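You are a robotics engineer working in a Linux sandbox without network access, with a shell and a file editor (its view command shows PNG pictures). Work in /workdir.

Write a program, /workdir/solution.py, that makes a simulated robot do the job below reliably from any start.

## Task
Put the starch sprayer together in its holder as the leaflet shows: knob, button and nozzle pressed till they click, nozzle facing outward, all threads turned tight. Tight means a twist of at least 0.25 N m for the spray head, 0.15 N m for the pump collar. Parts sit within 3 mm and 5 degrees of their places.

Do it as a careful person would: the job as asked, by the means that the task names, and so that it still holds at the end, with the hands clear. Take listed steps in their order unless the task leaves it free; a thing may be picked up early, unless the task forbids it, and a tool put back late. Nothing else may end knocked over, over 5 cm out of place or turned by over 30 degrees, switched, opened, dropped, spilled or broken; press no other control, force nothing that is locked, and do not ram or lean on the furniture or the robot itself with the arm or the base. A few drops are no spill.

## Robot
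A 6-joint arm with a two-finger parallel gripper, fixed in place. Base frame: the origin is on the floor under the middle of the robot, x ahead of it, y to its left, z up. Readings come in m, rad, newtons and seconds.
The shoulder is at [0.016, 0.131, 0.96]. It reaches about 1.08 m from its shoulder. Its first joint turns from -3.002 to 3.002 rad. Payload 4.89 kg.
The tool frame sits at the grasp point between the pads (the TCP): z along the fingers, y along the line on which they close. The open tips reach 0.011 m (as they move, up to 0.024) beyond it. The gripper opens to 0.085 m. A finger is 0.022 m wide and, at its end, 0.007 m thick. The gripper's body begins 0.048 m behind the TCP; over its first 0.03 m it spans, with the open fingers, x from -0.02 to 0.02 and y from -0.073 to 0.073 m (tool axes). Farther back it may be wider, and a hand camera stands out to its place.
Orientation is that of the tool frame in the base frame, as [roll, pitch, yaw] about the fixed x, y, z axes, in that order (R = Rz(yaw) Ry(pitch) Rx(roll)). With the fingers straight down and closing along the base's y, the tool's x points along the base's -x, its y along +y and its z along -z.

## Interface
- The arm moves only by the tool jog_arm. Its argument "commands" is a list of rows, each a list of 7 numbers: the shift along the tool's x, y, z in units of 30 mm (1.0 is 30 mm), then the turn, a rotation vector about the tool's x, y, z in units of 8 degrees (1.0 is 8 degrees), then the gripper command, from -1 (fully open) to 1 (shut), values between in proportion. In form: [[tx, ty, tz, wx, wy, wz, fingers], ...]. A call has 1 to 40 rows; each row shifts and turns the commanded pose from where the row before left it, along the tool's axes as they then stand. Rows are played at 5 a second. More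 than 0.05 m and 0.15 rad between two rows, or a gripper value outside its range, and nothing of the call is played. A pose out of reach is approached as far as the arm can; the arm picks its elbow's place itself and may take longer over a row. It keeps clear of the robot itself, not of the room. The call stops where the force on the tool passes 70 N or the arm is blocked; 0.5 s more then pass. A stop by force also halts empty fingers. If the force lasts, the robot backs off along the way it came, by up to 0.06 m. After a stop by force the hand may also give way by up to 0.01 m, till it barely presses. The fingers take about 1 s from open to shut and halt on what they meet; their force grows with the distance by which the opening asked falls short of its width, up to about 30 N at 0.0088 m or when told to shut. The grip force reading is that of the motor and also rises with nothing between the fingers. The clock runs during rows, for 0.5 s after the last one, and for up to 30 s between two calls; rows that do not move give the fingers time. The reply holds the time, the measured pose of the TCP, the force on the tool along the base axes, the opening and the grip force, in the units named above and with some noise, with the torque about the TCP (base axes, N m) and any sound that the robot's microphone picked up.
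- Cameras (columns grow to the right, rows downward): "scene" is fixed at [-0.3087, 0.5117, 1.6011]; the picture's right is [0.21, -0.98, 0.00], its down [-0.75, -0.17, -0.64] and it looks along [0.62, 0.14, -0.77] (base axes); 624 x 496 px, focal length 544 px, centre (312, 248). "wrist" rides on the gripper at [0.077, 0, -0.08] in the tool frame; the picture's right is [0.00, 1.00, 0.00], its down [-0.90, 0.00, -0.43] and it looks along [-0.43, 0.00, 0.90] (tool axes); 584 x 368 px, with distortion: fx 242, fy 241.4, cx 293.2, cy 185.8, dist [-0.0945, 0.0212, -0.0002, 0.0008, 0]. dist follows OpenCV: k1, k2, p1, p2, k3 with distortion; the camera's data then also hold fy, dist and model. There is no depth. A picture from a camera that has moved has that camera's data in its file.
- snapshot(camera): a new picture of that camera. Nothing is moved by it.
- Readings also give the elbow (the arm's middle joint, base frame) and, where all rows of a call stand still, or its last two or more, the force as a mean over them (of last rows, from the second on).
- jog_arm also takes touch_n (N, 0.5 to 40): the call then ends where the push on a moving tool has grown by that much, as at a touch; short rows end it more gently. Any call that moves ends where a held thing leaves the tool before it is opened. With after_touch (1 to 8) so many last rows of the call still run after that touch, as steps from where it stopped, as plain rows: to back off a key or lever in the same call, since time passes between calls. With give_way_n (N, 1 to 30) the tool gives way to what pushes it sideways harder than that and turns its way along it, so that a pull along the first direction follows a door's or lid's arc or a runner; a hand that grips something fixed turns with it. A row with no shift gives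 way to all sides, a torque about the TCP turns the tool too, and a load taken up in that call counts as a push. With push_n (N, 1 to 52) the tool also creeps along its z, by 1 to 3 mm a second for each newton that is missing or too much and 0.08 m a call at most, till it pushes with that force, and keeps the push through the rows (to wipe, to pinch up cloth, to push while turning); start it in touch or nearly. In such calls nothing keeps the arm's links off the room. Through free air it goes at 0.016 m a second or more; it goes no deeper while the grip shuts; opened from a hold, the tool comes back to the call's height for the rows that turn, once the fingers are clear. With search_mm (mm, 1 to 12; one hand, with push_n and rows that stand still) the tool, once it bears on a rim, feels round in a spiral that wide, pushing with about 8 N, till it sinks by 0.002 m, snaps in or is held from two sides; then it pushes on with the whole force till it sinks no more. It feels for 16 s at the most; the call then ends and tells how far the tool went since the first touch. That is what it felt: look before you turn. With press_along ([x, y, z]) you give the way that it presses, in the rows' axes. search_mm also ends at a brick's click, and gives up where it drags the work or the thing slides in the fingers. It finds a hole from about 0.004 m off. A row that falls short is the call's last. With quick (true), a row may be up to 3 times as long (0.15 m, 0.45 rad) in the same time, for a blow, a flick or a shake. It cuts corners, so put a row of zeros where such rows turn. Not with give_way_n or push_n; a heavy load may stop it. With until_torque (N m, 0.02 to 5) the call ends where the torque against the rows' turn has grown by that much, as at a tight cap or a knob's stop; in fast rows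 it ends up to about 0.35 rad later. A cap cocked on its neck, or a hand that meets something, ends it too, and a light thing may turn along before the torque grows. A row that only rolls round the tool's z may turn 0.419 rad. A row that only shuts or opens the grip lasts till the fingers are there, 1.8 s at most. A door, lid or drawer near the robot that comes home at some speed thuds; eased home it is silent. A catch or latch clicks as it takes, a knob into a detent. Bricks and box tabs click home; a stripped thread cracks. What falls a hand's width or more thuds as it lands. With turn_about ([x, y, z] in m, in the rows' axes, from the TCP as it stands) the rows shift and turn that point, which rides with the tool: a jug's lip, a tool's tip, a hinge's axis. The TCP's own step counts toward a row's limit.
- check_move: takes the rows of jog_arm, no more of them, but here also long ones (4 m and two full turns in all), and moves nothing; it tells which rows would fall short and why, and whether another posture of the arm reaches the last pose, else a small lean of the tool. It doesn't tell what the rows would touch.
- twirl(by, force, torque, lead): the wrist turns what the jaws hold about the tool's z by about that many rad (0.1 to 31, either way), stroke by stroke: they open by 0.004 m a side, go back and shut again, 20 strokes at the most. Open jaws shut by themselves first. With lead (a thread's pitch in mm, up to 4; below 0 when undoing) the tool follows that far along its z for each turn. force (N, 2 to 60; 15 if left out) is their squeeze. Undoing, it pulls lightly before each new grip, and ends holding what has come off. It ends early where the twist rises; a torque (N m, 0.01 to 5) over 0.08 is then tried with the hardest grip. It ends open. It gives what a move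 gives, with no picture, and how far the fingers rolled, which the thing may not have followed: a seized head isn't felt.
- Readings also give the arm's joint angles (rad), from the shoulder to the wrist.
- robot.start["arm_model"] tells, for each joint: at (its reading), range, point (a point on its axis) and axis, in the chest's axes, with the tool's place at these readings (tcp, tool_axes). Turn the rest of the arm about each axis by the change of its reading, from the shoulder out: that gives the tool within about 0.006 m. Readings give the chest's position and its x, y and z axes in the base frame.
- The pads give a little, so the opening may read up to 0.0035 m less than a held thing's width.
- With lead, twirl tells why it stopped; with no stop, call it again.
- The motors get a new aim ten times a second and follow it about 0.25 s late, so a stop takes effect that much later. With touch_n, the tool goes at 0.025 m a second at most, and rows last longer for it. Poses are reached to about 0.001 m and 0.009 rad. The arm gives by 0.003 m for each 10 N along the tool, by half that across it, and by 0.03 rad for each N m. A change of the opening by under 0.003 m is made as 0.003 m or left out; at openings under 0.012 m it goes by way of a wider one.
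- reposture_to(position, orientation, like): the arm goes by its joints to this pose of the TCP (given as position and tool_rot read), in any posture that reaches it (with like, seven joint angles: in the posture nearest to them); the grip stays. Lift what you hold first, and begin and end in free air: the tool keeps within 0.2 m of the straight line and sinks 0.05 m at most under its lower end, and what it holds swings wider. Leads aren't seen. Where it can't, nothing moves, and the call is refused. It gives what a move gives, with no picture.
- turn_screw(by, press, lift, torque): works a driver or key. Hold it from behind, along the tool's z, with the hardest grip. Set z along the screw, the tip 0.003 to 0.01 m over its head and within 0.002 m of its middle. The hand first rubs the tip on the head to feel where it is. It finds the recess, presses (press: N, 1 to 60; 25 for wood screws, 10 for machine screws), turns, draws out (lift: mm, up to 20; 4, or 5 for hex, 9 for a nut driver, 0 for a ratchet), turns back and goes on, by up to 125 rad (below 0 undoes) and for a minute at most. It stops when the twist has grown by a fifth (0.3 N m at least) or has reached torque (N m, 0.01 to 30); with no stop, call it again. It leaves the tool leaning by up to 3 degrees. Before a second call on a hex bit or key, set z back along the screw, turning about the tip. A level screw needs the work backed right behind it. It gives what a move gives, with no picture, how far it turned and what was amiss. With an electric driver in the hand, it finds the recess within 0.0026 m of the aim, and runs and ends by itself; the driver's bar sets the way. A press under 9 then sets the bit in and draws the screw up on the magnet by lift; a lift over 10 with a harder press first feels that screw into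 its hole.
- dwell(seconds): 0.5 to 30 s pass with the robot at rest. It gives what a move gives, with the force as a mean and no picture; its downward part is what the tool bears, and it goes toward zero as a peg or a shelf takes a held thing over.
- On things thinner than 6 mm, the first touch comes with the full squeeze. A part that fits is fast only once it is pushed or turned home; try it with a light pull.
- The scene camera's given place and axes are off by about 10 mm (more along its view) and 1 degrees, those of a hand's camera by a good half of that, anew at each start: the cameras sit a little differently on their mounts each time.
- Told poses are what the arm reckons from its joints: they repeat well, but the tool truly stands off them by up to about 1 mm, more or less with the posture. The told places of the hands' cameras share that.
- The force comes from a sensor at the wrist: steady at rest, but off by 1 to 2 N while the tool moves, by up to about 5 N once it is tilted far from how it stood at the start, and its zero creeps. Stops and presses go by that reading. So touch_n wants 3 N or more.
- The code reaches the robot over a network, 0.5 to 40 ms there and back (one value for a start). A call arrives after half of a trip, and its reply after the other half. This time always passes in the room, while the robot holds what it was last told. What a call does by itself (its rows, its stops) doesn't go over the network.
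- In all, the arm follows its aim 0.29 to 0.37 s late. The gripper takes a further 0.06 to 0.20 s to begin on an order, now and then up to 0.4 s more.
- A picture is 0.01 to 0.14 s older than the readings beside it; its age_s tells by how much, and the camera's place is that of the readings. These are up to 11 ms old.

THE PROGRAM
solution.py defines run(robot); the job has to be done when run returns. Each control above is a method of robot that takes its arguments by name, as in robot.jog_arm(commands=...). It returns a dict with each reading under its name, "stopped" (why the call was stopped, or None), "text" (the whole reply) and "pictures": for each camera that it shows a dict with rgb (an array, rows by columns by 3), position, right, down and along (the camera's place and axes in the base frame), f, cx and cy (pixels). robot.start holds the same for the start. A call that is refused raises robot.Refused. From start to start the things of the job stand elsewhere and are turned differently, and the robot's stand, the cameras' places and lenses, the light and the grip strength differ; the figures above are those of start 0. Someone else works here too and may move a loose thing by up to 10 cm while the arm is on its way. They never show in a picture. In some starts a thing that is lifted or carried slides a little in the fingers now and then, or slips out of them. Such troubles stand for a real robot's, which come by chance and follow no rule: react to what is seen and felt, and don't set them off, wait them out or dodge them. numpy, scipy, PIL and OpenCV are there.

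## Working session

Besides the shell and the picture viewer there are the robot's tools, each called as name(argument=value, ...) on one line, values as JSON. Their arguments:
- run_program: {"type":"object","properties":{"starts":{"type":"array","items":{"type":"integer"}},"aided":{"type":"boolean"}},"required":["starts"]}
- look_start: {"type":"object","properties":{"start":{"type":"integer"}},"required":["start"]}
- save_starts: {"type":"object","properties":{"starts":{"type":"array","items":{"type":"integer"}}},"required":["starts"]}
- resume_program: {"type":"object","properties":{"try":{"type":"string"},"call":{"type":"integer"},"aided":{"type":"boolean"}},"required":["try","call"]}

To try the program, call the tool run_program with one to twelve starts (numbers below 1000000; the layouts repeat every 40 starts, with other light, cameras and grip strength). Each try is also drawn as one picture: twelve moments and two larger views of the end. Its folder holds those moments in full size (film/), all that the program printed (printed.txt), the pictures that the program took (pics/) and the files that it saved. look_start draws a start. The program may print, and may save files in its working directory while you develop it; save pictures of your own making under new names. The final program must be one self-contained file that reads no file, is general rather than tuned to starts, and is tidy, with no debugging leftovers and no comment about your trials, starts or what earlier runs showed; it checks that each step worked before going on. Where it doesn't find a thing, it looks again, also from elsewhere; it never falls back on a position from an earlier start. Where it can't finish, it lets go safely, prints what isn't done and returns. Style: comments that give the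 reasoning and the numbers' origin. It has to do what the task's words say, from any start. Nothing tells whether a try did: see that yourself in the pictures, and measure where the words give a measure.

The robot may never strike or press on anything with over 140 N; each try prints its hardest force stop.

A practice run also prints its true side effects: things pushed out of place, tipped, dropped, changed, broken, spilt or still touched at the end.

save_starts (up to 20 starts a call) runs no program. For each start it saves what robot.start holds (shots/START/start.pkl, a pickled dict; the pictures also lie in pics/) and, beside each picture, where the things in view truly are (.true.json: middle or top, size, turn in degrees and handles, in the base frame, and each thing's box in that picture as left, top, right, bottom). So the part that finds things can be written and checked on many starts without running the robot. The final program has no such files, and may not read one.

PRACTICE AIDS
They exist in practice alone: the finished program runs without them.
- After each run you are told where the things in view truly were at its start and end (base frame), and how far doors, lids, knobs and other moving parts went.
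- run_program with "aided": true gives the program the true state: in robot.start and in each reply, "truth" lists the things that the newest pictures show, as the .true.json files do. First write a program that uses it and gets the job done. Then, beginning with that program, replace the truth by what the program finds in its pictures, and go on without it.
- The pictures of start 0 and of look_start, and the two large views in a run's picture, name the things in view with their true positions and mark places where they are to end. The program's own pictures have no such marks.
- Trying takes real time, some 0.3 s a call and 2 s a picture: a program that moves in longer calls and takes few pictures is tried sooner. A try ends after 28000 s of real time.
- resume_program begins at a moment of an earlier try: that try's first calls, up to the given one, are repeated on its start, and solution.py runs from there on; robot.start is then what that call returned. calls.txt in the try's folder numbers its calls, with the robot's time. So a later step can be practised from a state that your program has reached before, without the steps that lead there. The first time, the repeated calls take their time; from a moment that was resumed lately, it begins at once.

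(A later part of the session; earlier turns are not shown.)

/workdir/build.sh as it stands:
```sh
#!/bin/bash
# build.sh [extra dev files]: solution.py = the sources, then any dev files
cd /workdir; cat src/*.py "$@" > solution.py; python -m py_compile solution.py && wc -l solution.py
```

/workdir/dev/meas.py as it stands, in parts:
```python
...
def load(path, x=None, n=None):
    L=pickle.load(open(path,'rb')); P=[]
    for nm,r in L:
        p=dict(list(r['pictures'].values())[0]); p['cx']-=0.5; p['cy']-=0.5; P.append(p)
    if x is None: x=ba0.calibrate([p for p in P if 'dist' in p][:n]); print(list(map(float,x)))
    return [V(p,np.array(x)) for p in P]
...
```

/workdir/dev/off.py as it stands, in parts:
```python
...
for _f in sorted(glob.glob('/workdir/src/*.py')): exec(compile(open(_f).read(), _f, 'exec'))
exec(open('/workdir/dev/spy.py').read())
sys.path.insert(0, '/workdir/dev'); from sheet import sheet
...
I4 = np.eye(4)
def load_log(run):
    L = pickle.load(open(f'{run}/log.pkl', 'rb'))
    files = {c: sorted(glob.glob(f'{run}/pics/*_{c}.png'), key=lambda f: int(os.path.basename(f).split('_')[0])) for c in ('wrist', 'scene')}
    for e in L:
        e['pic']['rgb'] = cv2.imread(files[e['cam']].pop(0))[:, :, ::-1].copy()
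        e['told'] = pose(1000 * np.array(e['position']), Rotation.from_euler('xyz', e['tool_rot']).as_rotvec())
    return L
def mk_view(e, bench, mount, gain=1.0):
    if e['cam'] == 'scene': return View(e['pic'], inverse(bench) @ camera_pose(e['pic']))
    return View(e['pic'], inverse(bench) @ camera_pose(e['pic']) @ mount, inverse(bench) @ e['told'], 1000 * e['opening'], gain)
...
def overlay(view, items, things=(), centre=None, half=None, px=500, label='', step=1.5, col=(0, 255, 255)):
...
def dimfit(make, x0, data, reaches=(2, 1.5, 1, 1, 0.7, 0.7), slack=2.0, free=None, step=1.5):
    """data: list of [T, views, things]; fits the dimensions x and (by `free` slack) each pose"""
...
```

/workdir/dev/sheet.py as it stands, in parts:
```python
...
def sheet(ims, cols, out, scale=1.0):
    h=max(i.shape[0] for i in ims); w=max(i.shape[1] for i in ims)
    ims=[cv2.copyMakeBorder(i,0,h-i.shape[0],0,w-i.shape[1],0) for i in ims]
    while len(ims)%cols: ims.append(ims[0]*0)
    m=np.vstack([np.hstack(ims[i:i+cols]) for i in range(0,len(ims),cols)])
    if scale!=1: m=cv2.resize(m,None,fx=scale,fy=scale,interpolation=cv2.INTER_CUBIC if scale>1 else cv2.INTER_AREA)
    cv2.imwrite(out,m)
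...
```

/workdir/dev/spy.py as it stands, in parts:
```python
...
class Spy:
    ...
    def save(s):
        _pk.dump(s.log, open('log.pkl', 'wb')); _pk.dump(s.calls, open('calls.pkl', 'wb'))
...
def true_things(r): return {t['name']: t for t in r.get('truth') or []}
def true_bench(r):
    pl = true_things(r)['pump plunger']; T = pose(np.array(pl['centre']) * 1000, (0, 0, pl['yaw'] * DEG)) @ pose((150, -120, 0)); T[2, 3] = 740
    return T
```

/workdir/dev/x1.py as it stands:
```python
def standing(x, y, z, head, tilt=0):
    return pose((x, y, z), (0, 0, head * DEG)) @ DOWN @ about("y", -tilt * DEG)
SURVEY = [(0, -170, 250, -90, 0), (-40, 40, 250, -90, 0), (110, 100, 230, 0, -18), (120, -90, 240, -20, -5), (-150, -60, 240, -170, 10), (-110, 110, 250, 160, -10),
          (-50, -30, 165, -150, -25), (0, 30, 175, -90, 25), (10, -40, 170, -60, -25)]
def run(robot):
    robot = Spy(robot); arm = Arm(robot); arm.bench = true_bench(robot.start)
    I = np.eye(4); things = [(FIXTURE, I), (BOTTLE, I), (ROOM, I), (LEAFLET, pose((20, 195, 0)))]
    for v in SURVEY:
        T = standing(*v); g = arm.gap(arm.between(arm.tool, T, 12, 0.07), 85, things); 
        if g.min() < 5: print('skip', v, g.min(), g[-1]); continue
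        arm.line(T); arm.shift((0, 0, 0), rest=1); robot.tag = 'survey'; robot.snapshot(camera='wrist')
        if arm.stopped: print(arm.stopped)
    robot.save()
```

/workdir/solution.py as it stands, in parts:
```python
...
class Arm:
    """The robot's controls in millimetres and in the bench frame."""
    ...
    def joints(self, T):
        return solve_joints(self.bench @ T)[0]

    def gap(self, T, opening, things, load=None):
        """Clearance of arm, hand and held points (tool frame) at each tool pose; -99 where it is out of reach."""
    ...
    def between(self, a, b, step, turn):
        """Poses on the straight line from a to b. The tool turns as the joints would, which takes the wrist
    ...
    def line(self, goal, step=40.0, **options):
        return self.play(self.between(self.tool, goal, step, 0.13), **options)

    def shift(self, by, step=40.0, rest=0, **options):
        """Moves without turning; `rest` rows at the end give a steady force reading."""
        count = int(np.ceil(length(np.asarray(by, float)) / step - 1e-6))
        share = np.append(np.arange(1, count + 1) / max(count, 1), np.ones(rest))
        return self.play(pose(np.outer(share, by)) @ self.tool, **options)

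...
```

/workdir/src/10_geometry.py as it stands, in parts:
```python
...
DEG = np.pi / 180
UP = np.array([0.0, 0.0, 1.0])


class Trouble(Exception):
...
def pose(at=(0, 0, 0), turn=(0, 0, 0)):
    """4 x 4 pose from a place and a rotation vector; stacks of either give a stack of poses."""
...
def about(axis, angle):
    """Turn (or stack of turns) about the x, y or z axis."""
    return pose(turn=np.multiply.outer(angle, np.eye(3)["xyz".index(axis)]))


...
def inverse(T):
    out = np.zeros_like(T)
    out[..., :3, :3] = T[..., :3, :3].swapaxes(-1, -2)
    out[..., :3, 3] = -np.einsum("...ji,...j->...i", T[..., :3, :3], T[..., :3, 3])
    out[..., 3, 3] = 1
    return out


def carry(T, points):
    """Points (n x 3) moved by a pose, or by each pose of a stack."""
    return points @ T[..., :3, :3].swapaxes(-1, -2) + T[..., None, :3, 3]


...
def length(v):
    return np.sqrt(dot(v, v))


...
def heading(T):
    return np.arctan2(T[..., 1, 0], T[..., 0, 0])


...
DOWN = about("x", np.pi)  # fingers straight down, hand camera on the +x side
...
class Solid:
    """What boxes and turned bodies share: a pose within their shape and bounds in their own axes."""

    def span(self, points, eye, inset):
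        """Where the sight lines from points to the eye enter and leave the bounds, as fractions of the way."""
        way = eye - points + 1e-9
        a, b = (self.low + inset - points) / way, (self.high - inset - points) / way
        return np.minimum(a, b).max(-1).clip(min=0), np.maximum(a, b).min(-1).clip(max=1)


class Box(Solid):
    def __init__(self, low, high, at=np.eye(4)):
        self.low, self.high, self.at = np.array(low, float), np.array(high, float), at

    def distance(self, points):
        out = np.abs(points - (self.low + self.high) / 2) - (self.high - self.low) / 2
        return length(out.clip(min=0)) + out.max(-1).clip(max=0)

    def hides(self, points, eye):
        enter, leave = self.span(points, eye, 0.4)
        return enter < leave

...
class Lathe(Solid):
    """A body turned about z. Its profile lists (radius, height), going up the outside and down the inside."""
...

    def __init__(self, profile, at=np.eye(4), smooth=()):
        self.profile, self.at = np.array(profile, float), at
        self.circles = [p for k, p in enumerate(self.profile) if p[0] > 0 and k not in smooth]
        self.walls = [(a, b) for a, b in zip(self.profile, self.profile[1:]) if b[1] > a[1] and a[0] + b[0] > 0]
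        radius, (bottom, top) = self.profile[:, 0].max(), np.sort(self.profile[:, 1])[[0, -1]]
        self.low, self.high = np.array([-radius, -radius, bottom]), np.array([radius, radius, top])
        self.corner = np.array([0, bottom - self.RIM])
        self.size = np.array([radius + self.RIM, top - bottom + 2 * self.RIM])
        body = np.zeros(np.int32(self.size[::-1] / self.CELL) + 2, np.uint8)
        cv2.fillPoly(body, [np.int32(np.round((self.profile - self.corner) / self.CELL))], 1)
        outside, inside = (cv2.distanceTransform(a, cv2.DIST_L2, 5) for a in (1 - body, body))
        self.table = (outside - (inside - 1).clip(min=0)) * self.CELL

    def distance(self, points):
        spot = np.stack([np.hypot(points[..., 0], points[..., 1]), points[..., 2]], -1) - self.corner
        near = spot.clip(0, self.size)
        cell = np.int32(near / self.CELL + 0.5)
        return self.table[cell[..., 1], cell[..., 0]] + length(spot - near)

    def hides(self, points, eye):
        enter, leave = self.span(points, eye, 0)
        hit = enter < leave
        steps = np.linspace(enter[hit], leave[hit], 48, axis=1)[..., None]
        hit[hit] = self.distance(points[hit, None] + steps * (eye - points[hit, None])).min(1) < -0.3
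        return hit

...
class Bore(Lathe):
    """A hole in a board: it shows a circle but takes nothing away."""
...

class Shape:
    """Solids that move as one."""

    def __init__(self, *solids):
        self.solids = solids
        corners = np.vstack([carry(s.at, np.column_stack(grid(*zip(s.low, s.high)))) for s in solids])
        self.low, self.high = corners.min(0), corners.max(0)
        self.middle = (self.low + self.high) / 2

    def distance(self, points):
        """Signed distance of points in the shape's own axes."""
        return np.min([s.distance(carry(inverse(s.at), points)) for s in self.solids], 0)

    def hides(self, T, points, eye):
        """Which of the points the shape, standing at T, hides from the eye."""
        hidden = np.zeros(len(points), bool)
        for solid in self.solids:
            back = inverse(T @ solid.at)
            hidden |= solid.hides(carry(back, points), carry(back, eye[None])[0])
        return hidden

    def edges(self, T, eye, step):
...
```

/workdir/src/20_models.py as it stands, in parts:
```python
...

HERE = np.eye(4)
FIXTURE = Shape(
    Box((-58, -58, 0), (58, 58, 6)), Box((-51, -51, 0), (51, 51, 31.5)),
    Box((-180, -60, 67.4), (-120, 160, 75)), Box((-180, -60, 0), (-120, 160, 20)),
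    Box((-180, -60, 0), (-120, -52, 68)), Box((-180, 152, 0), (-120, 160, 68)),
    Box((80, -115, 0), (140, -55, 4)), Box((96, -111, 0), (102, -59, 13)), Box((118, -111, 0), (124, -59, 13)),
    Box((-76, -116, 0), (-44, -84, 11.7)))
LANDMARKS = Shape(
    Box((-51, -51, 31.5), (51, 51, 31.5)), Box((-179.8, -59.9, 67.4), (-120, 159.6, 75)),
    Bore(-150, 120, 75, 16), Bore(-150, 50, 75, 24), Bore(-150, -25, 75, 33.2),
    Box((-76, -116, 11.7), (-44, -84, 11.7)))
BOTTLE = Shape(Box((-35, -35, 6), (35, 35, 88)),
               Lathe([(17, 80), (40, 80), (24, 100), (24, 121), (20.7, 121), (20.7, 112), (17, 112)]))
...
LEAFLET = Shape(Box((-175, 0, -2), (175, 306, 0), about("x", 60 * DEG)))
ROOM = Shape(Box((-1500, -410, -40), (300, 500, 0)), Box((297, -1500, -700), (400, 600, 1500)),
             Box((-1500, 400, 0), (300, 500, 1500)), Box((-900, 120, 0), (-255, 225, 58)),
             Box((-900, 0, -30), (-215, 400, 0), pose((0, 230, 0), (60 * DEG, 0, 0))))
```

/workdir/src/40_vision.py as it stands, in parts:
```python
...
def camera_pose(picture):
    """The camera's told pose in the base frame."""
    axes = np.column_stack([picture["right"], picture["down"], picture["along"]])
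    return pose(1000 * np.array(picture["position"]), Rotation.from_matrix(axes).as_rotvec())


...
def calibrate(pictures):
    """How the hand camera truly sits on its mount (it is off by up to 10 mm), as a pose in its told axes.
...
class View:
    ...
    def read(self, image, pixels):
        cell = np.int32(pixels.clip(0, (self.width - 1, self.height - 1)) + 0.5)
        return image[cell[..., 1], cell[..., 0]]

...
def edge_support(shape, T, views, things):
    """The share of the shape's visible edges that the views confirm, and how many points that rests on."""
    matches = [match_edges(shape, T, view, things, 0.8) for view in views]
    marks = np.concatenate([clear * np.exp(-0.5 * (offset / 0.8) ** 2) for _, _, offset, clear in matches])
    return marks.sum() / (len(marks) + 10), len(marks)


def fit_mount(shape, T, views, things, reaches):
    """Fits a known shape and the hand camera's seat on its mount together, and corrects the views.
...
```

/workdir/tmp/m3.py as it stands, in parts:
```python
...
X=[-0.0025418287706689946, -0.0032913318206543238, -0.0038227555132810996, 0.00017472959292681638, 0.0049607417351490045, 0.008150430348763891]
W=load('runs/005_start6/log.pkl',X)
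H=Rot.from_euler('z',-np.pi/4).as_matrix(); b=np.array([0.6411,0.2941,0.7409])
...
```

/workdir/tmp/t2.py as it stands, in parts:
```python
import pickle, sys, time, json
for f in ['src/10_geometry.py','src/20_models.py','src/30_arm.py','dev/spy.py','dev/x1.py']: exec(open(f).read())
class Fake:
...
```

```bash
cd /workdir; python - <<'E'
s=open('src/10_geometry.py').read()
s=s.replace("""        hit[hit] = self.distance(points[hit, None] + steps * (eye - points[hit, None])).min(1) < -0.3""","""        hit[hit] = self.distance(points[hit, None] + steps * (eye - points)[hit, None]).min(1) < -0.3""")
s=s.replace('''        """Which of the points the shape, standing at T, hides from the eye."""
        hidden = np.zeros(len(points), bool)
        for solid in self.solids:
            back = inverse(T @ solid.at)
            hidden |= solid.hides(carry(back, points), carry(back, eye[None])[0])
        return hidden
''','''        """Which of the points the shape, standing at T, hides from the eye (or each from its own eye)."""
        points, eye = carry(inverse(T), points), carry(inverse(T), np.atleast_2d(eye))
        hidden = np.zeros(len(points), bool)
        if np.any(np.less(*self.span(points, eye, 0))):
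            for solid in self.solids:
                hidden |= solid.hides(carry(solid.back, points), carry(solid.back, eye))
        return hidden
''')
s=s.replace('''    """What boxes and turned bodies share: a pose within their shape and bounds in their own axes."""

''','''    """Something with bounds in its own axes and a pose within the shape that it belongs to."""

    def __init__(self, low, high, at=HERE):
        self.low, self.high, self.at, self.back = np.array(low, float), np.array(high, float), at, inverse(at)
        self.middle = (self.low + self.high) / 2

''')
s=s.replace('''    def __init__(self, low, high, at=np.eye(4)):
        self.low, self.high, self.at = np.array(low, float), np.array(high, float), at

''','')
s=s.replace("points - (self.low + self.high) / 2)","points - self.middle)")
s=s.replace("def __init__(self, profile, at=np.eye(4), smooth=()):\n        self.profile, self.at = np.array(profile, float), at","def __init__(self, profile, at=HERE, smooth=()):\n        self.profile = np.array(profile, float)")
s=s.replace("        self.low, self.high = np.array([-radius, -radius, bottom]), np.array([radius, radius, top])\n","        super().__init__((-radius, -radius, bottom), (radius, radius, top), at)\n")
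s=s.replace("class Shape:","class Shape(Solid):")
s=s.replace("""        self.low, self.high = corners.min(0), corners.max(0)
        self.middle = (self.low + self.high) / 2
""","        super().__init__(corners.min(0), corners.max(0))\n")
s=s.replace("carry(inverse(s.at), points)","carry(s.back, points)")
s=s.replace("UP = np.array([0.0, 0.0, 1.0])\n","UP = np.array([0.0, 0.0, 1.0])\nHERE = np.eye(4)\n")
open('src/10_geometry.py','w').write(s)
s=open('src/20_models.py').read().replace("HERE = np.eye(4)\n","")
s+='''

class Part(Shape):
    def __init__(self, name, *solids):
        super().__init__(*solids)
        self.name = name


SIDEWAYS = about("y", 90 * DEG)  # lays a turned body along x
TUBE = Part("dip tube", Lathe([(0, 0), (11, 0), (11, 10), (4, 10), (4, 42), (15.5, 47), (15.5, 101), (20, 101), (20, 103), (12.8, 103), (12.8, 50), (0, 50)]))
RING = Part("sealing ring", Lathe([(14, 0), (20, 0), (20, 6), (14, 6)]))
HEAD = Part("spray head", Lathe([(24.5, 0), (27, 0), (27, 22), (16, 30), (16, 50), (13, 50), (13, 18), (24.5, 18)]),
            Box((-73, -11, 12), (-24, 11, 26)), Bore(-50, 0, 26, 8.8), Lathe([(0, 24), (6, 24), (6, 50), (0, 50)], pose((0, 0, 20)) @ SIDEWAYS),
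            Lathe([(0, 12), (8, 12), (8, 30), (3.25, 30), (3.25, 40), (0, 40)], pose((55, 0, 0))))
BARREL = Part("pump barrel", Lathe([(0, 0), (11.75, 0), (11.75, 88), (15, 88), (15, 91), (9.5, 91), (9.5, 6), (0, 6)]))
PLUNGER = Part("pump plunger", Lathe([(0, 0), (4.4, 0), (4.4, 68), (8, 68), (8, 70), (4.4, 70), (4.4, 108), (0, 108)]))
COLLAR = Part("pump collar", Lathe([(17, 0), (20, 0), (20, 19), (5, 19), (5, 15), (17, 15)]))
KNOB = Part("pump knob", Lathe([(4.5, 0), (15, 0), (18.2, 6), (18.2, 14), (14, 21), (0, 21), (0, 10), (4.5, 10)]))
BUTTON = Part("thumb button", Lathe([(0, 0), (4, 0), (4, 8), (9, 8), (9, 19), (0, 19)]))
NOZZLE = Part("spray nozzle", Lathe([(3.3, 0), (9.5, 0), (9.5, 18), (8, 21), (0, 21), (0, 10), (3.3, 10)]), Lathe([(0, 7), (5, 7), (5, 16), (3, 19), (0, 19)], pose((0, 0, 14)) @ SIDEWAYS))
PARTS = (TUBE, RING, HEAD, BARREL, PLUNGER, COLLAR, KNOB, BUTTON, NOZZLE)
'''
open('src/20_models.py','w').write(s)
s=open('dev/spy.py').read()
s+='''def true_places(r, bench):
    out = {}
    for part in PARTS:
        t = true_things(r).get(part.name)
        if t and t['tilt'] < 3:
            T = inverse(bench) @ pose(np.array(t['centre']) * 1000, (0, 0, t['yaw'] * DEG))
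            out[part] = T @ pose((dict([(HEAD, 5.5), (NOZZLE, -4.5)]).get(part, 0), 0, -part.middle[2]))
    return out
def standing(x, y, z, head, tilt=0):
    return pose((x, y, z), (0, 0, head * DEG)) @ DOWN @ about("y", -tilt * DEG)
'''
open('dev/spy.py','w').write(s)
s=open('dev/x1.py').read(); open('dev/x1.py','w').write(s[s.index('SURVEY'):])
E
cat > dev/x2.py <<'E'
def run(robot):
    robot = Spy(robot); arm = Arm(robot); arm.bench = true_bench(robot.start); P = true_places(robot.start, arm.bench)
    fixed = [(FIXTURE, HERE), (BOTTLE, HERE), (ROOM, HERE), (LEAFLET, pose((20, 185, 0)))]
    def snap(tag): arm.shift((0, 0, 0), rest=1); robot.tag = tag; r = robot.snapshot(camera='wrist'); P.update(true_places(r, arm.bench))
    def things(): return fixed + list(P.items())
    def up(T): T = T.copy(); T[2, 3] = 190; return T
    for v in SURVEY:
        T = standing(*v); g = arm.gap(arm.between(arm.tool, T, 12, 0.07), 85, things())
        if g.min() > 2: arm.line(T); snap('survey')
    home = standing(0, -150, 230, -90); arm.line(home)
    for part in PARTS:
        for dz, dist, el in ([(0.5, 105, 20), (0.5, 110, 35)] if part.high[2] < 60 else [(0.2, 120, 15), (0.8, 110, 15)]):
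            c = carry(P[part], np.array([[0, 0, part.high[2] * dz]]))[0]; best = None
            for e in (el, el + 8, el + 16, el + 24):
                for h in np.arange(-180, 180, 15.):
                    # the line of sight runs 20 degrees off the tool's z
                    R = standing(0, 0, 0, h, 90 - e - 20); eye = c + dist * np.array([np.cos(e * DEG) * np.cos(h * DEG), np.cos(e * DEG) * np.sin(h * DEG), np.sin(e * DEG)])
                    T = pose(eye) @ R @ pose((-77, 0, 80))
                    if arm.gap(T[None], 85, things())[0] < 6: continue
                    pts = c + np.array([[0, 0, 0], [20, 0, 0], [-20, 0, 0], [0, 20, 0], [0, -20, 0]])
                    if any(s.hides(A, pts, eye).any() for s, A in things() if s is not part): continue
                    way = np.concatenate([arm.between(home, up(T), 12, .07), arm.between(up(T), T, 12, .07)])
                    if arm.gap(way, 85, things()).min() < 5: continue
                    cost = abs(arm.joints(T) - arm.joints(home)).sum() * 0.2 + (3 * abs(np.cos(h * DEG - heading(P[part]))) if part in (HEAD, NOZZLE) and el == 20 else 0)
                    if best is None or cost < best[0]: best = (cost, T, e)
                if best: break
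            if best is None: print('no view', part.name); continue
            T = best[1]; arm.line(up(T)); arm.line(T); snap(part.name)
            if arm.stopped: print(arm.stopped)
            arm.line(up(T)); arm.line(home)
    robot.save()
E
./build.sh dev/spy.py dev/x1.py dev/x2.py; python - <<'E'
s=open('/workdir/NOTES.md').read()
s+="""
## Build (context 2)
- src/*.py are the final program's pieces; ./build.sh [dev files] concatenates them into solution.py. dev/spy.py = harness (Spy logs), dev/off.py = offline helpers (load_log, mk_view, overlay, dimfit).
- Units mm, bench frame (= holder frame). Calibration: SIFT calibrate() for a first mount, then fit_mount on LANDMARKS (plain ICP without SIFT is not robust).
"""
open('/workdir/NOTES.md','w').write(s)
E
```

```text
687 solution.py
```

run_program(starts=[40,47,55], aided=true)

```text
start 40: the program ran to its end; ended at 229 s after 130 calls; force stops 0; side effects: none; picture: runs/017_start40/film.png
truly, at the start (base frame, m): dip tube middle [0.217, 0.594, 0.791], turned -116.0 degrees; sealing ring middle [0.305, 0.675, 0.756], turned 0.0 degrees; pump barrel middle [0.14, 0.903, 0.785], turned 106.0 degrees; pump plunger middle [0.045, 0.88, 0.8], turned 0.0 degrees; spray head middle [0.256, 0.886, 0.765], turned -10.0 degrees; pump collar middle [0.39, 0.767, 0.749], turned 13.0 degrees; pump knob middle [0.41, 0.641, 0.75], turned -19.0 degrees; thumb button middle [0.112, 0.564, 0.749], turned -69.0 degrees; spray nozzle middle [0.325, 0.787, 0.75], turned 32.0 degrees; yellow lead middle [-0.305, 0.754, 0.743]; brown lead middle [-0.18, 0.753, 0.743]; yellow plug middle [-0.271, 0.826, 0.746], turned 0.0 degrees; brown plug middle [-0.214, 0.826, 0.746], turned 0.0 degrees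; yellow plug middle [-0.339, 0.826, 0.746], turned 0.0 degrees
truly, at the end (base frame, m): dip tube middle [0.217, 0.594, 0.791], turned -116.0 degrees; sealing ring middle [0.305, 0.675, 0.756], turned 0.0 degrees; pump barrel middle [0.14, 0.903, 0.785], turned 106.0 degrees; pump plunger middle [0.045, 0.88, 0.8], turned 0.0 degrees; spray head middle [0.256, 0.886, 0.765], turned -10.0 degrees; pump collar middle [0.39, 0.767, 0.749], turned 13.0 degrees; pump knob middle [0.41, 0.641, 0.75], turned -19.0 degrees; thumb button middle [0.112, 0.564, 0.749], turned -69.0 degrees; spray nozzle middle [0.325, 0.787, 0.75], turned 32.0 degrees; starch bottle middle [0.194, 0.761, 0.803], turned 0.0 degrees; blue plug middle [-0.08, 0.826, 0.746], turned 0.0 degrees
no view pump plunger

start 47: the program ran to its end; ended at 220 s after 130 calls; force stops 0; side effects: none; picture: runs/017_start47/film.png
truly, at the start (base frame, m): dip tube middle [0.194, 0.481, 0.791], turned -64.0 degrees; sealing ring middle [0.405, 0.575, 0.756], turned 0.0 degrees; pump barrel middle [0.048, 0.576, 0.785], turned -177.0 degrees; pump plunger middle [0.145, 0.78, 0.8], turned 0.0 degrees; spray head middle [0.328, 0.792, 0.765], turned -4.0 degrees; pump collar middle [0.434, 0.712, 0.749], turned 100.0 degrees; pump knob middle [0.522, 0.766, 0.75], turned 35.0 degrees; thumb button middle [0.488, 0.617, 0.749], turned 127.0 degrees; spray nozzle middle [0.28, 0.45, 0.75], turned -4.0 degrees; starch bottle middle [0.295, 0.66, 0.803], turned 0.0 degrees; blue plug middle [0.02, 0.726, 0.746], turned 0.0 degrees
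truly, at the end (base frame, m): dip tube middle [0.194, 0.481, 0.791], turned -64.0 degrees; sealing ring middle [0.405, 0.575, 0.756], turned 0.0 degrees; pump barrel middle [0.048, 0.576, 0.785], turned -177.0 degrees; pump plunger middle [0.145, 0.78, 0.8], turned 0.0 degrees; spray head middle [0.328, 0.792, 0.765], turned -4.0 degrees; pump collar middle [0.434, 0.712, 0.749], turned 100.0 degrees; pump knob middle [0.522, 0.766, 0.75], turned 35.0 degrees; thumb button middle [0.488, 0.617, 0.749], turned 127.0 degrees; spray nozzle middle [0.28, 0.45, 0.75], turned -4.0 degrees; starch bottle middle [0.295, 0.66, 0.803], turned 0.0 degrees; blue plug middle [0.02, 0.726, 0.746], turned 0.0 degrees
no view pump plunger

start 55: the program ran to its end; ended at 232 s after 124 calls; force stops 0; side effects: none; picture: runs/017_start55/film.png
truly, at the start (base frame, m): dip tube middle [0.093, 0.532, 0.791], turned 170.0 degrees; sealing ring middle [0.255, 0.575, 0.756], turned 0.0 degrees; pump barrel middle [-0.007, 0.49, 0.785], turned -76.0 degrees; pump plunger middle [-0.005, 0.78, 0.8], turned 0.0 degrees; spray head middle [0.28, 0.732, 0.765], turned -41.0 degrees; pump collar middle [0.266, 0.467, 0.749], turned -42.0 degrees; pump knob middle [0.323, 0.63, 0.75], turned -8.0 degrees; thumb button middle [0.052, 0.604, 0.749], turned -8.0 degrees; spray nozzle middle [0.11, 0.784, 0.75], turned -18.0 degrees; starch bottle middle [0.145, 0.66, 0.803], turned 0.0 degrees
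truly, at the end (base frame, m): dip tube middle [0.093, 0.532, 0.791], turned 170.0 degrees; sealing ring middle [0.255, 0.575, 0.756], turned 0.0 degrees; pump barrel middle [-0.007, 0.49, 0.785], turned -76.0 degrees; pump plunger middle [-0.005, 0.78, 0.8], turned 0.0 degrees; spray head middle [0.28, 0.732, 0.765], turned -41.0 degrees; pump collar middle [0.266, 0.467, 0.749], turned -42.0 degrees; pump knob middle [0.323, 0.63, 0.75], turned -8.0 degrees; thumb button middle [0.052, 0.604, 0.749], turned -8.0 degrees; spray nozzle middle [0.11, 0.784, 0.75], turned -18.0 degrees; starch bottle middle [0.145, 0.66, 0.803], turned 0.0 degrees; blue plug middle [-0.13, 0.726, 0.746], turned 0.0 degrees
no view pump plunger
no view thumb button
```

```bash
cd /workdir; cat >> dev/off.py <<'E'
def calibrated(run):
    """log, mount, bench for an aided run whose first pictures are the survey"""
    L = load_log(run); f = f'{run}/cal.pkl'
    if not os.path.exists(f):
        W = [e for e in L if e['tag'] == 'survey']; mount, _ = calibrate([e['pic'] for e in W]); b = true_bench(L[0])
        T, seat = fit_mount(LANDMARKS, I4, [mk_view(e, b, mount) for e in W], [(BOTTLE, I4)], (3, 2, 1.5, 1, .7, .7))
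        pickle.dump((mount @ seat, b @ pose(T[:3, 3], (0, 0, heading(T)))), open(f, 'wb'))
    return (L, *pickle.load(open(f, 'rb')))
E
cat > tmp/t7.py <<'E'
exec(open('dev/off.py').read())
ims=[]
for run in sys.argv[1:]:
  L,mount,b=calibrated(run); P=true_places(L[0],b)
  for part in PARTS:
    E=[e for e in L if e['tag']==part.name]
    if not E: continue
    V=[mk_view(e,b,mount) for e in L if e['tag']=='survey']+[mk_view(e,b,mount) for e in E]; T=P[part].copy(); T[2,3]=13 if part is RING else 0
    T=fit(part,T,V,[(FIXTURE,I4),(BOTTLE,I4)],(2,2,.01,.01,.01,1),(1.5,1,1))
    for v in V[-len(E):][:2 if part in (TUBE,HEAD,NOZZLE,BARREL) else 1]:
        ims.append(overlay(v,[(part,T)],[],carry(T,part.middle[None])[0],length(part.high-part.low)*0.55,450,part.name,2.5))
sheet(ims,4,'tmp/a.png')
E
python tmp/t7.py runs/017_start47
```

```text
(no output)
```

View /workdir/tmp/a.png

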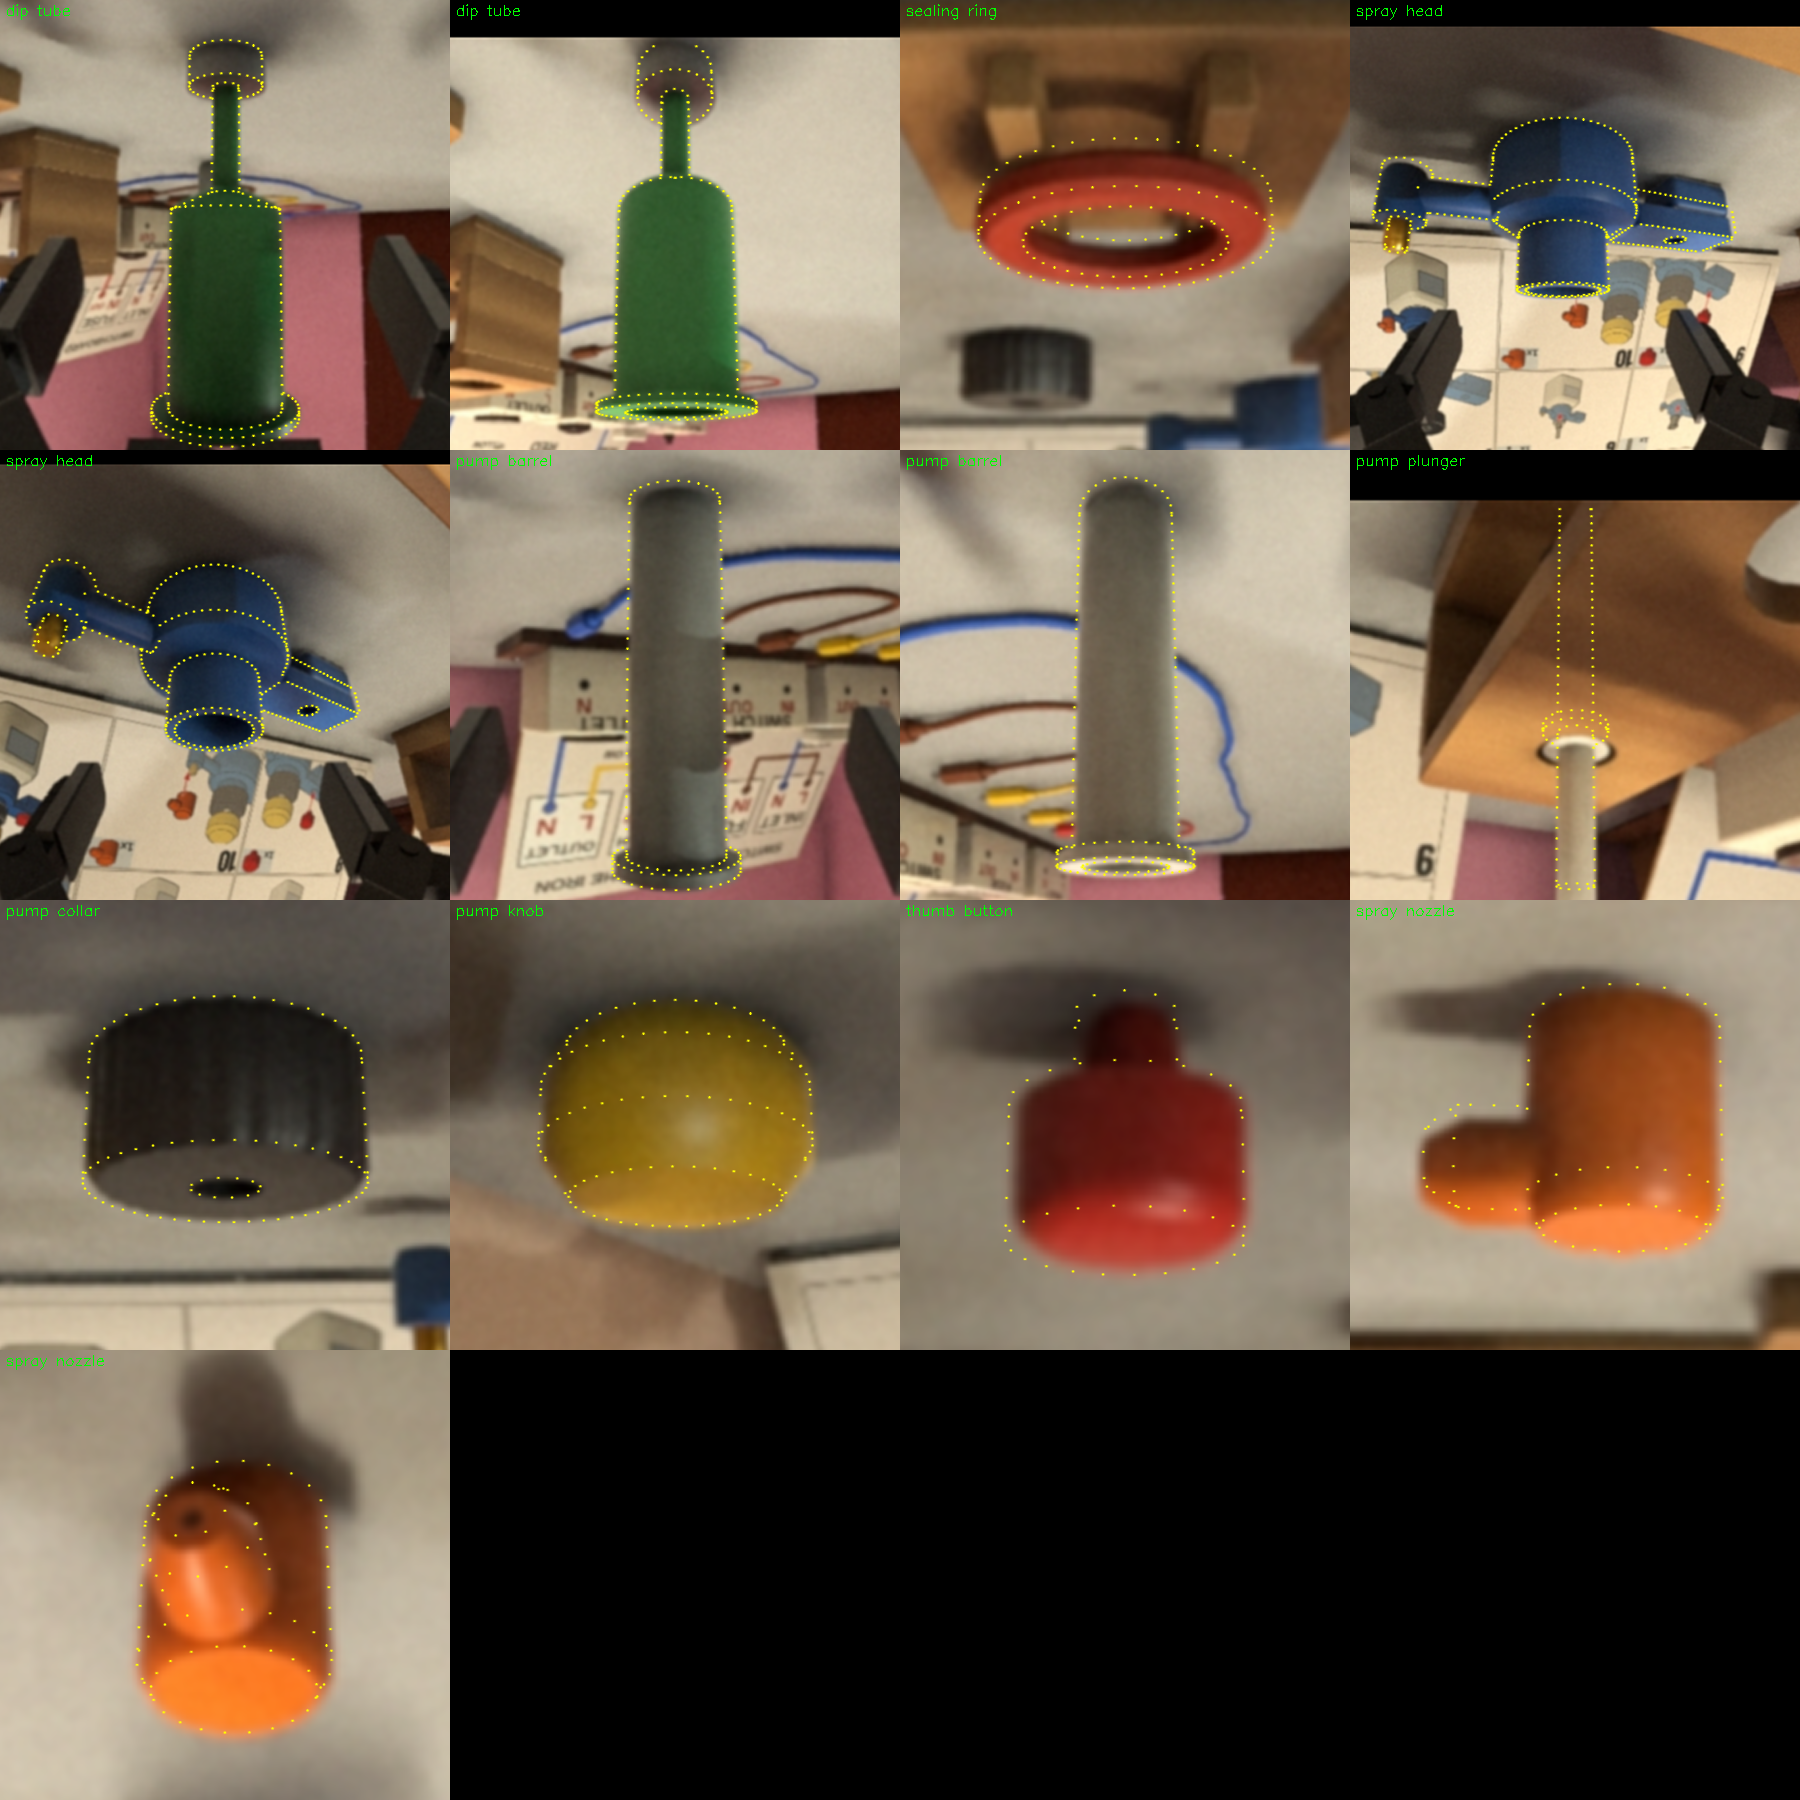

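```bash
cd /workdir; cat > tmp/t8.py <<'E'
exec(open('dev/off.py').read())
import ba0
R=[calibrated(r) for r in sorted(glob.glob('runs/017_*'))]
# the older close-ups from above
L=[]
for n,r in pickle.load(open('runs/005_start6/log.pkl','rb')):
    p=r['pictures']['wrist']; cam=camera_pose(p); told=cam@inverse(pose((77,0,-80),Rotation.from_matrix(np.array([[0,1,0],[-.9026,0,-.4305],[-.4305,0,.9026]]).T).as_rotvec()))
    L.append(dict(cam='wrist',pic=p,told=told,opening=0.085,tag='survey' if n in('cal','neck') else n,truth=None))
L[0]['truth']=json.load(open('shots/6/pics/000_scene.true.json'))['things']; W=[e for e in L if e['tag']=='survey']
mount,_=calibrate([e['pic'] for e in W]); b=true_bench(L[0]); T,seat=fit_mount(LANDMARKS,I4,[mk_view(e,b,mount) for e in W],[(BOTTLE,I4)],(3,2,1.5,1,.7,.7))
R.append((L,mount@seat,b@pose(T[:3,3],(0,0,heading(T)))))
M={
TUBE:(lambda a,b,c,d,e,f,g,h,i,j: Shape(Lathe([(0,0),(a,0),(a,b),(c,b),(c,d),(e,f),(e,g),(h,g),(h,j),(i,j),(i,50),(0,50)])),[11,10,4,42,15.5,47,101,20,12.8,103]),
RING:(lambda a,b,c,d,e: Shape(Lathe([(a+c,d),(b-c,d),(b,d+c),(b,e-c),(b-c,e),(a+c,e),(a,e-c),(a,d+c)])),[14,20,1,0,6]),
HEAD:(lambda a,b,c,d,e,f,x0,w,z0,z1,hx,hd,sr,sz,px,pr,p0,p1,gr,gz: Shape(Lathe([(24.5,0),(a,0),(a,b),(c,d),(c,e),(f,e),(f,18),(24.5,18)]),Box((x0,-w,z0),(-24,w,z1)),Bore(hx,0,z1,hd),Lathe([(0,24),(sr,24),(sr,50),(0,50)],pose((0,0,sz))@SIDEWAYS),Lathe([(0,p0),(pr,p0),(pr,p1),(gr,p1),(gr,gz),(0,gz)],pose((px,0,0)))),[27,22,16,30,50,13,-73,11,16,26,-50,8.8,5.5,20,55,8,13,30,3.25,40]),
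BARREL:(lambda a,b,c,d,e,f,g: Shape(Lathe([(0,0),(a,0),(b,c),(b,d),(e,d),(e,f),(g,f),(g,6),(0,6)])),[10,11.75,2,88,15,91,9.5]),
COLLAR:(lambda a,b,c: Shape(Lathe([(17,0),(a,0),(a,b),(c,b),(c,15),(17,15)])),[19.8,19,5]),
KNOB:(lambda a,b,c,d,e,f,g: Shape(Lathe([(4.5,0),(a,0),(b,c),(g,d),(e,f),(0,f),(0,10),(4.5,10)],smooth=(2,3))),[15,18,6,14,14,21,18]),
BUTTON:(lambda a,b,c,d,e,f,g: Shape(Lathe([(0,0),(g,0),(a,2),(a,b),(c,b),(c,d),(e,f),(0,f)],smooth=(2,))),[3.7,8.3,8.9,17.3,7.5,19,3]),
NOZZLE:(lambda a,b,c,d,r,z,x1,r2,x2: Shape(Lathe([(3.3,0),(a,0),(a,b),(c,d),(0,d),(0,10),(3.3,10)],smooth=(2,)),Lathe([(0,7),(r,7),(r,x1),(r2,x2),(0,x2)],pose((0,0,z))@SIDEWAYS,smooth=(1,2))),[9.3,18,8,21,5,15.3,15.5,3,19]),
}
ims=[]
for part,(make,x0) in M.items():
    data=[]
    for L,mount,b in R:
        E=[e for e in L if e['tag']==part.name]; P=true_places(L[0],b)
        if not E or part not in P: continue
        T=P[part].copy(); T[2,3]=13 if part is RING else 0
        V=[mk_view(e,b,mount) for e in E]
        T=fit(make(*x0),T,V,[(FIXTURE,I4),(BOTTLE,I4)],(2,2,.3,.01,.01,1),(2,1.5,1,1)); data.append([T,V,[(FIXTURE,I4),(BOTTLE,I4)]])
    x=dimfit(make,np.array(x0)+0.013,data,slack=1.0,free=(2,2,.1,.01,.01,1),step=1.51); print(part.name,x,[round(d[0][2,3],1) for d in data],[round(edge_support(make(*x),*d)[0],2) for d in data])
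    for d,k in ((data[0],0),(data[-1],1)):
        if part in (RING,HEAD,KNOB,BUTTON,NOZZLE,BARREL): ims.append(overlay(d[1][k],[(make(*x),d[0])],[],carry(d[0],part.middle[None])[0],length(part.high-part.low)*0.5,400,part.name,2))
sheet(ims,4,'tmp/a.png')
E
python tmp/t8.py
```

```text
dip tube [ 11.78  10.21   3.67  41.31  15.66  46.84 100.56  20.    12.64 102.96] [np.float64(0.1), np.float64(-0.0), np.float64(-0.2), np.float64(-0.0)] [np.float64(0.59), np.float64(0.71), np.float64(0.67), np.float64(0.79)]
sealing ring [13.34 20.03  1.54  0.16  6.1 ] [np.float64(12.6), np.float64(12.8), np.float64(13.1), np.float64(13.0)] [np.float64(0.81), np.float64(0.72), np.float64(0.76), np.float64(0.74)]
spray head [ 27.79  21.31  15.88  30.18  50.04  12.88 -73.43  10.89  16.22  25.79 -50.05   8.19   5.6   20.25  55.01   7.71  13.5   30.12   3.61  39.3 ] [np.float64(-0.1), np.float64(0.3), np.float64(0.0), np.float64(0.0)] [np.float64(0.62), np.float64(0.57), np.float64(0.6), np.float64(0.71)]
pump barrel [10.48 11.18  1.15 88.08 14.9  90.97  9.22] [np.float64(-0.1), np.float64(0.1), np.float64(0.0), np.float64(0.1)] [np.float64(0.71), np.float64(0.66), np.float64(0.68), np.float64(0.74)]
pump collar [19.72 18.87  4.89] [np.float64(-0.0), np.float64(-0.1), np.float64(0.2), np.float64(-0.0)] [np.float64(0.56), np.float64(0.53), np.float64(0.47), np.float64(0.53)]
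pump knob [14.63 18.05  6.35 14.27 13.92 21.09 18.08] [np.float64(0.1), np.float64(0.2), np.float64(0.4), np.float64(-0.1)] [np.float64(0.75), np.float64(0.65), np.float64(0.7), np.float64(0.61)]
thumb button [ 3.72  8.09  8.7  17.29  7.59 18.66  2.47] [np.float64(-0.3), np.float64(-0.2), np.float64(-0.1), np.float64(-0.2)] [np.float64(0.75), np.float64(0.71), np.float64(0.71), np.float64(0.68)]
spray nozzle [ 9.25 18.42  7.96 20.98  5.04 15.35 14.97  2.94 19.11] [np.float64(-0.1), np.float64(0.3), np.float64(0.1), np.float64(0.0)] [np.float64(0.78), np.float64(0.78), np.float64(0.77), np.float64(0.71)]
```

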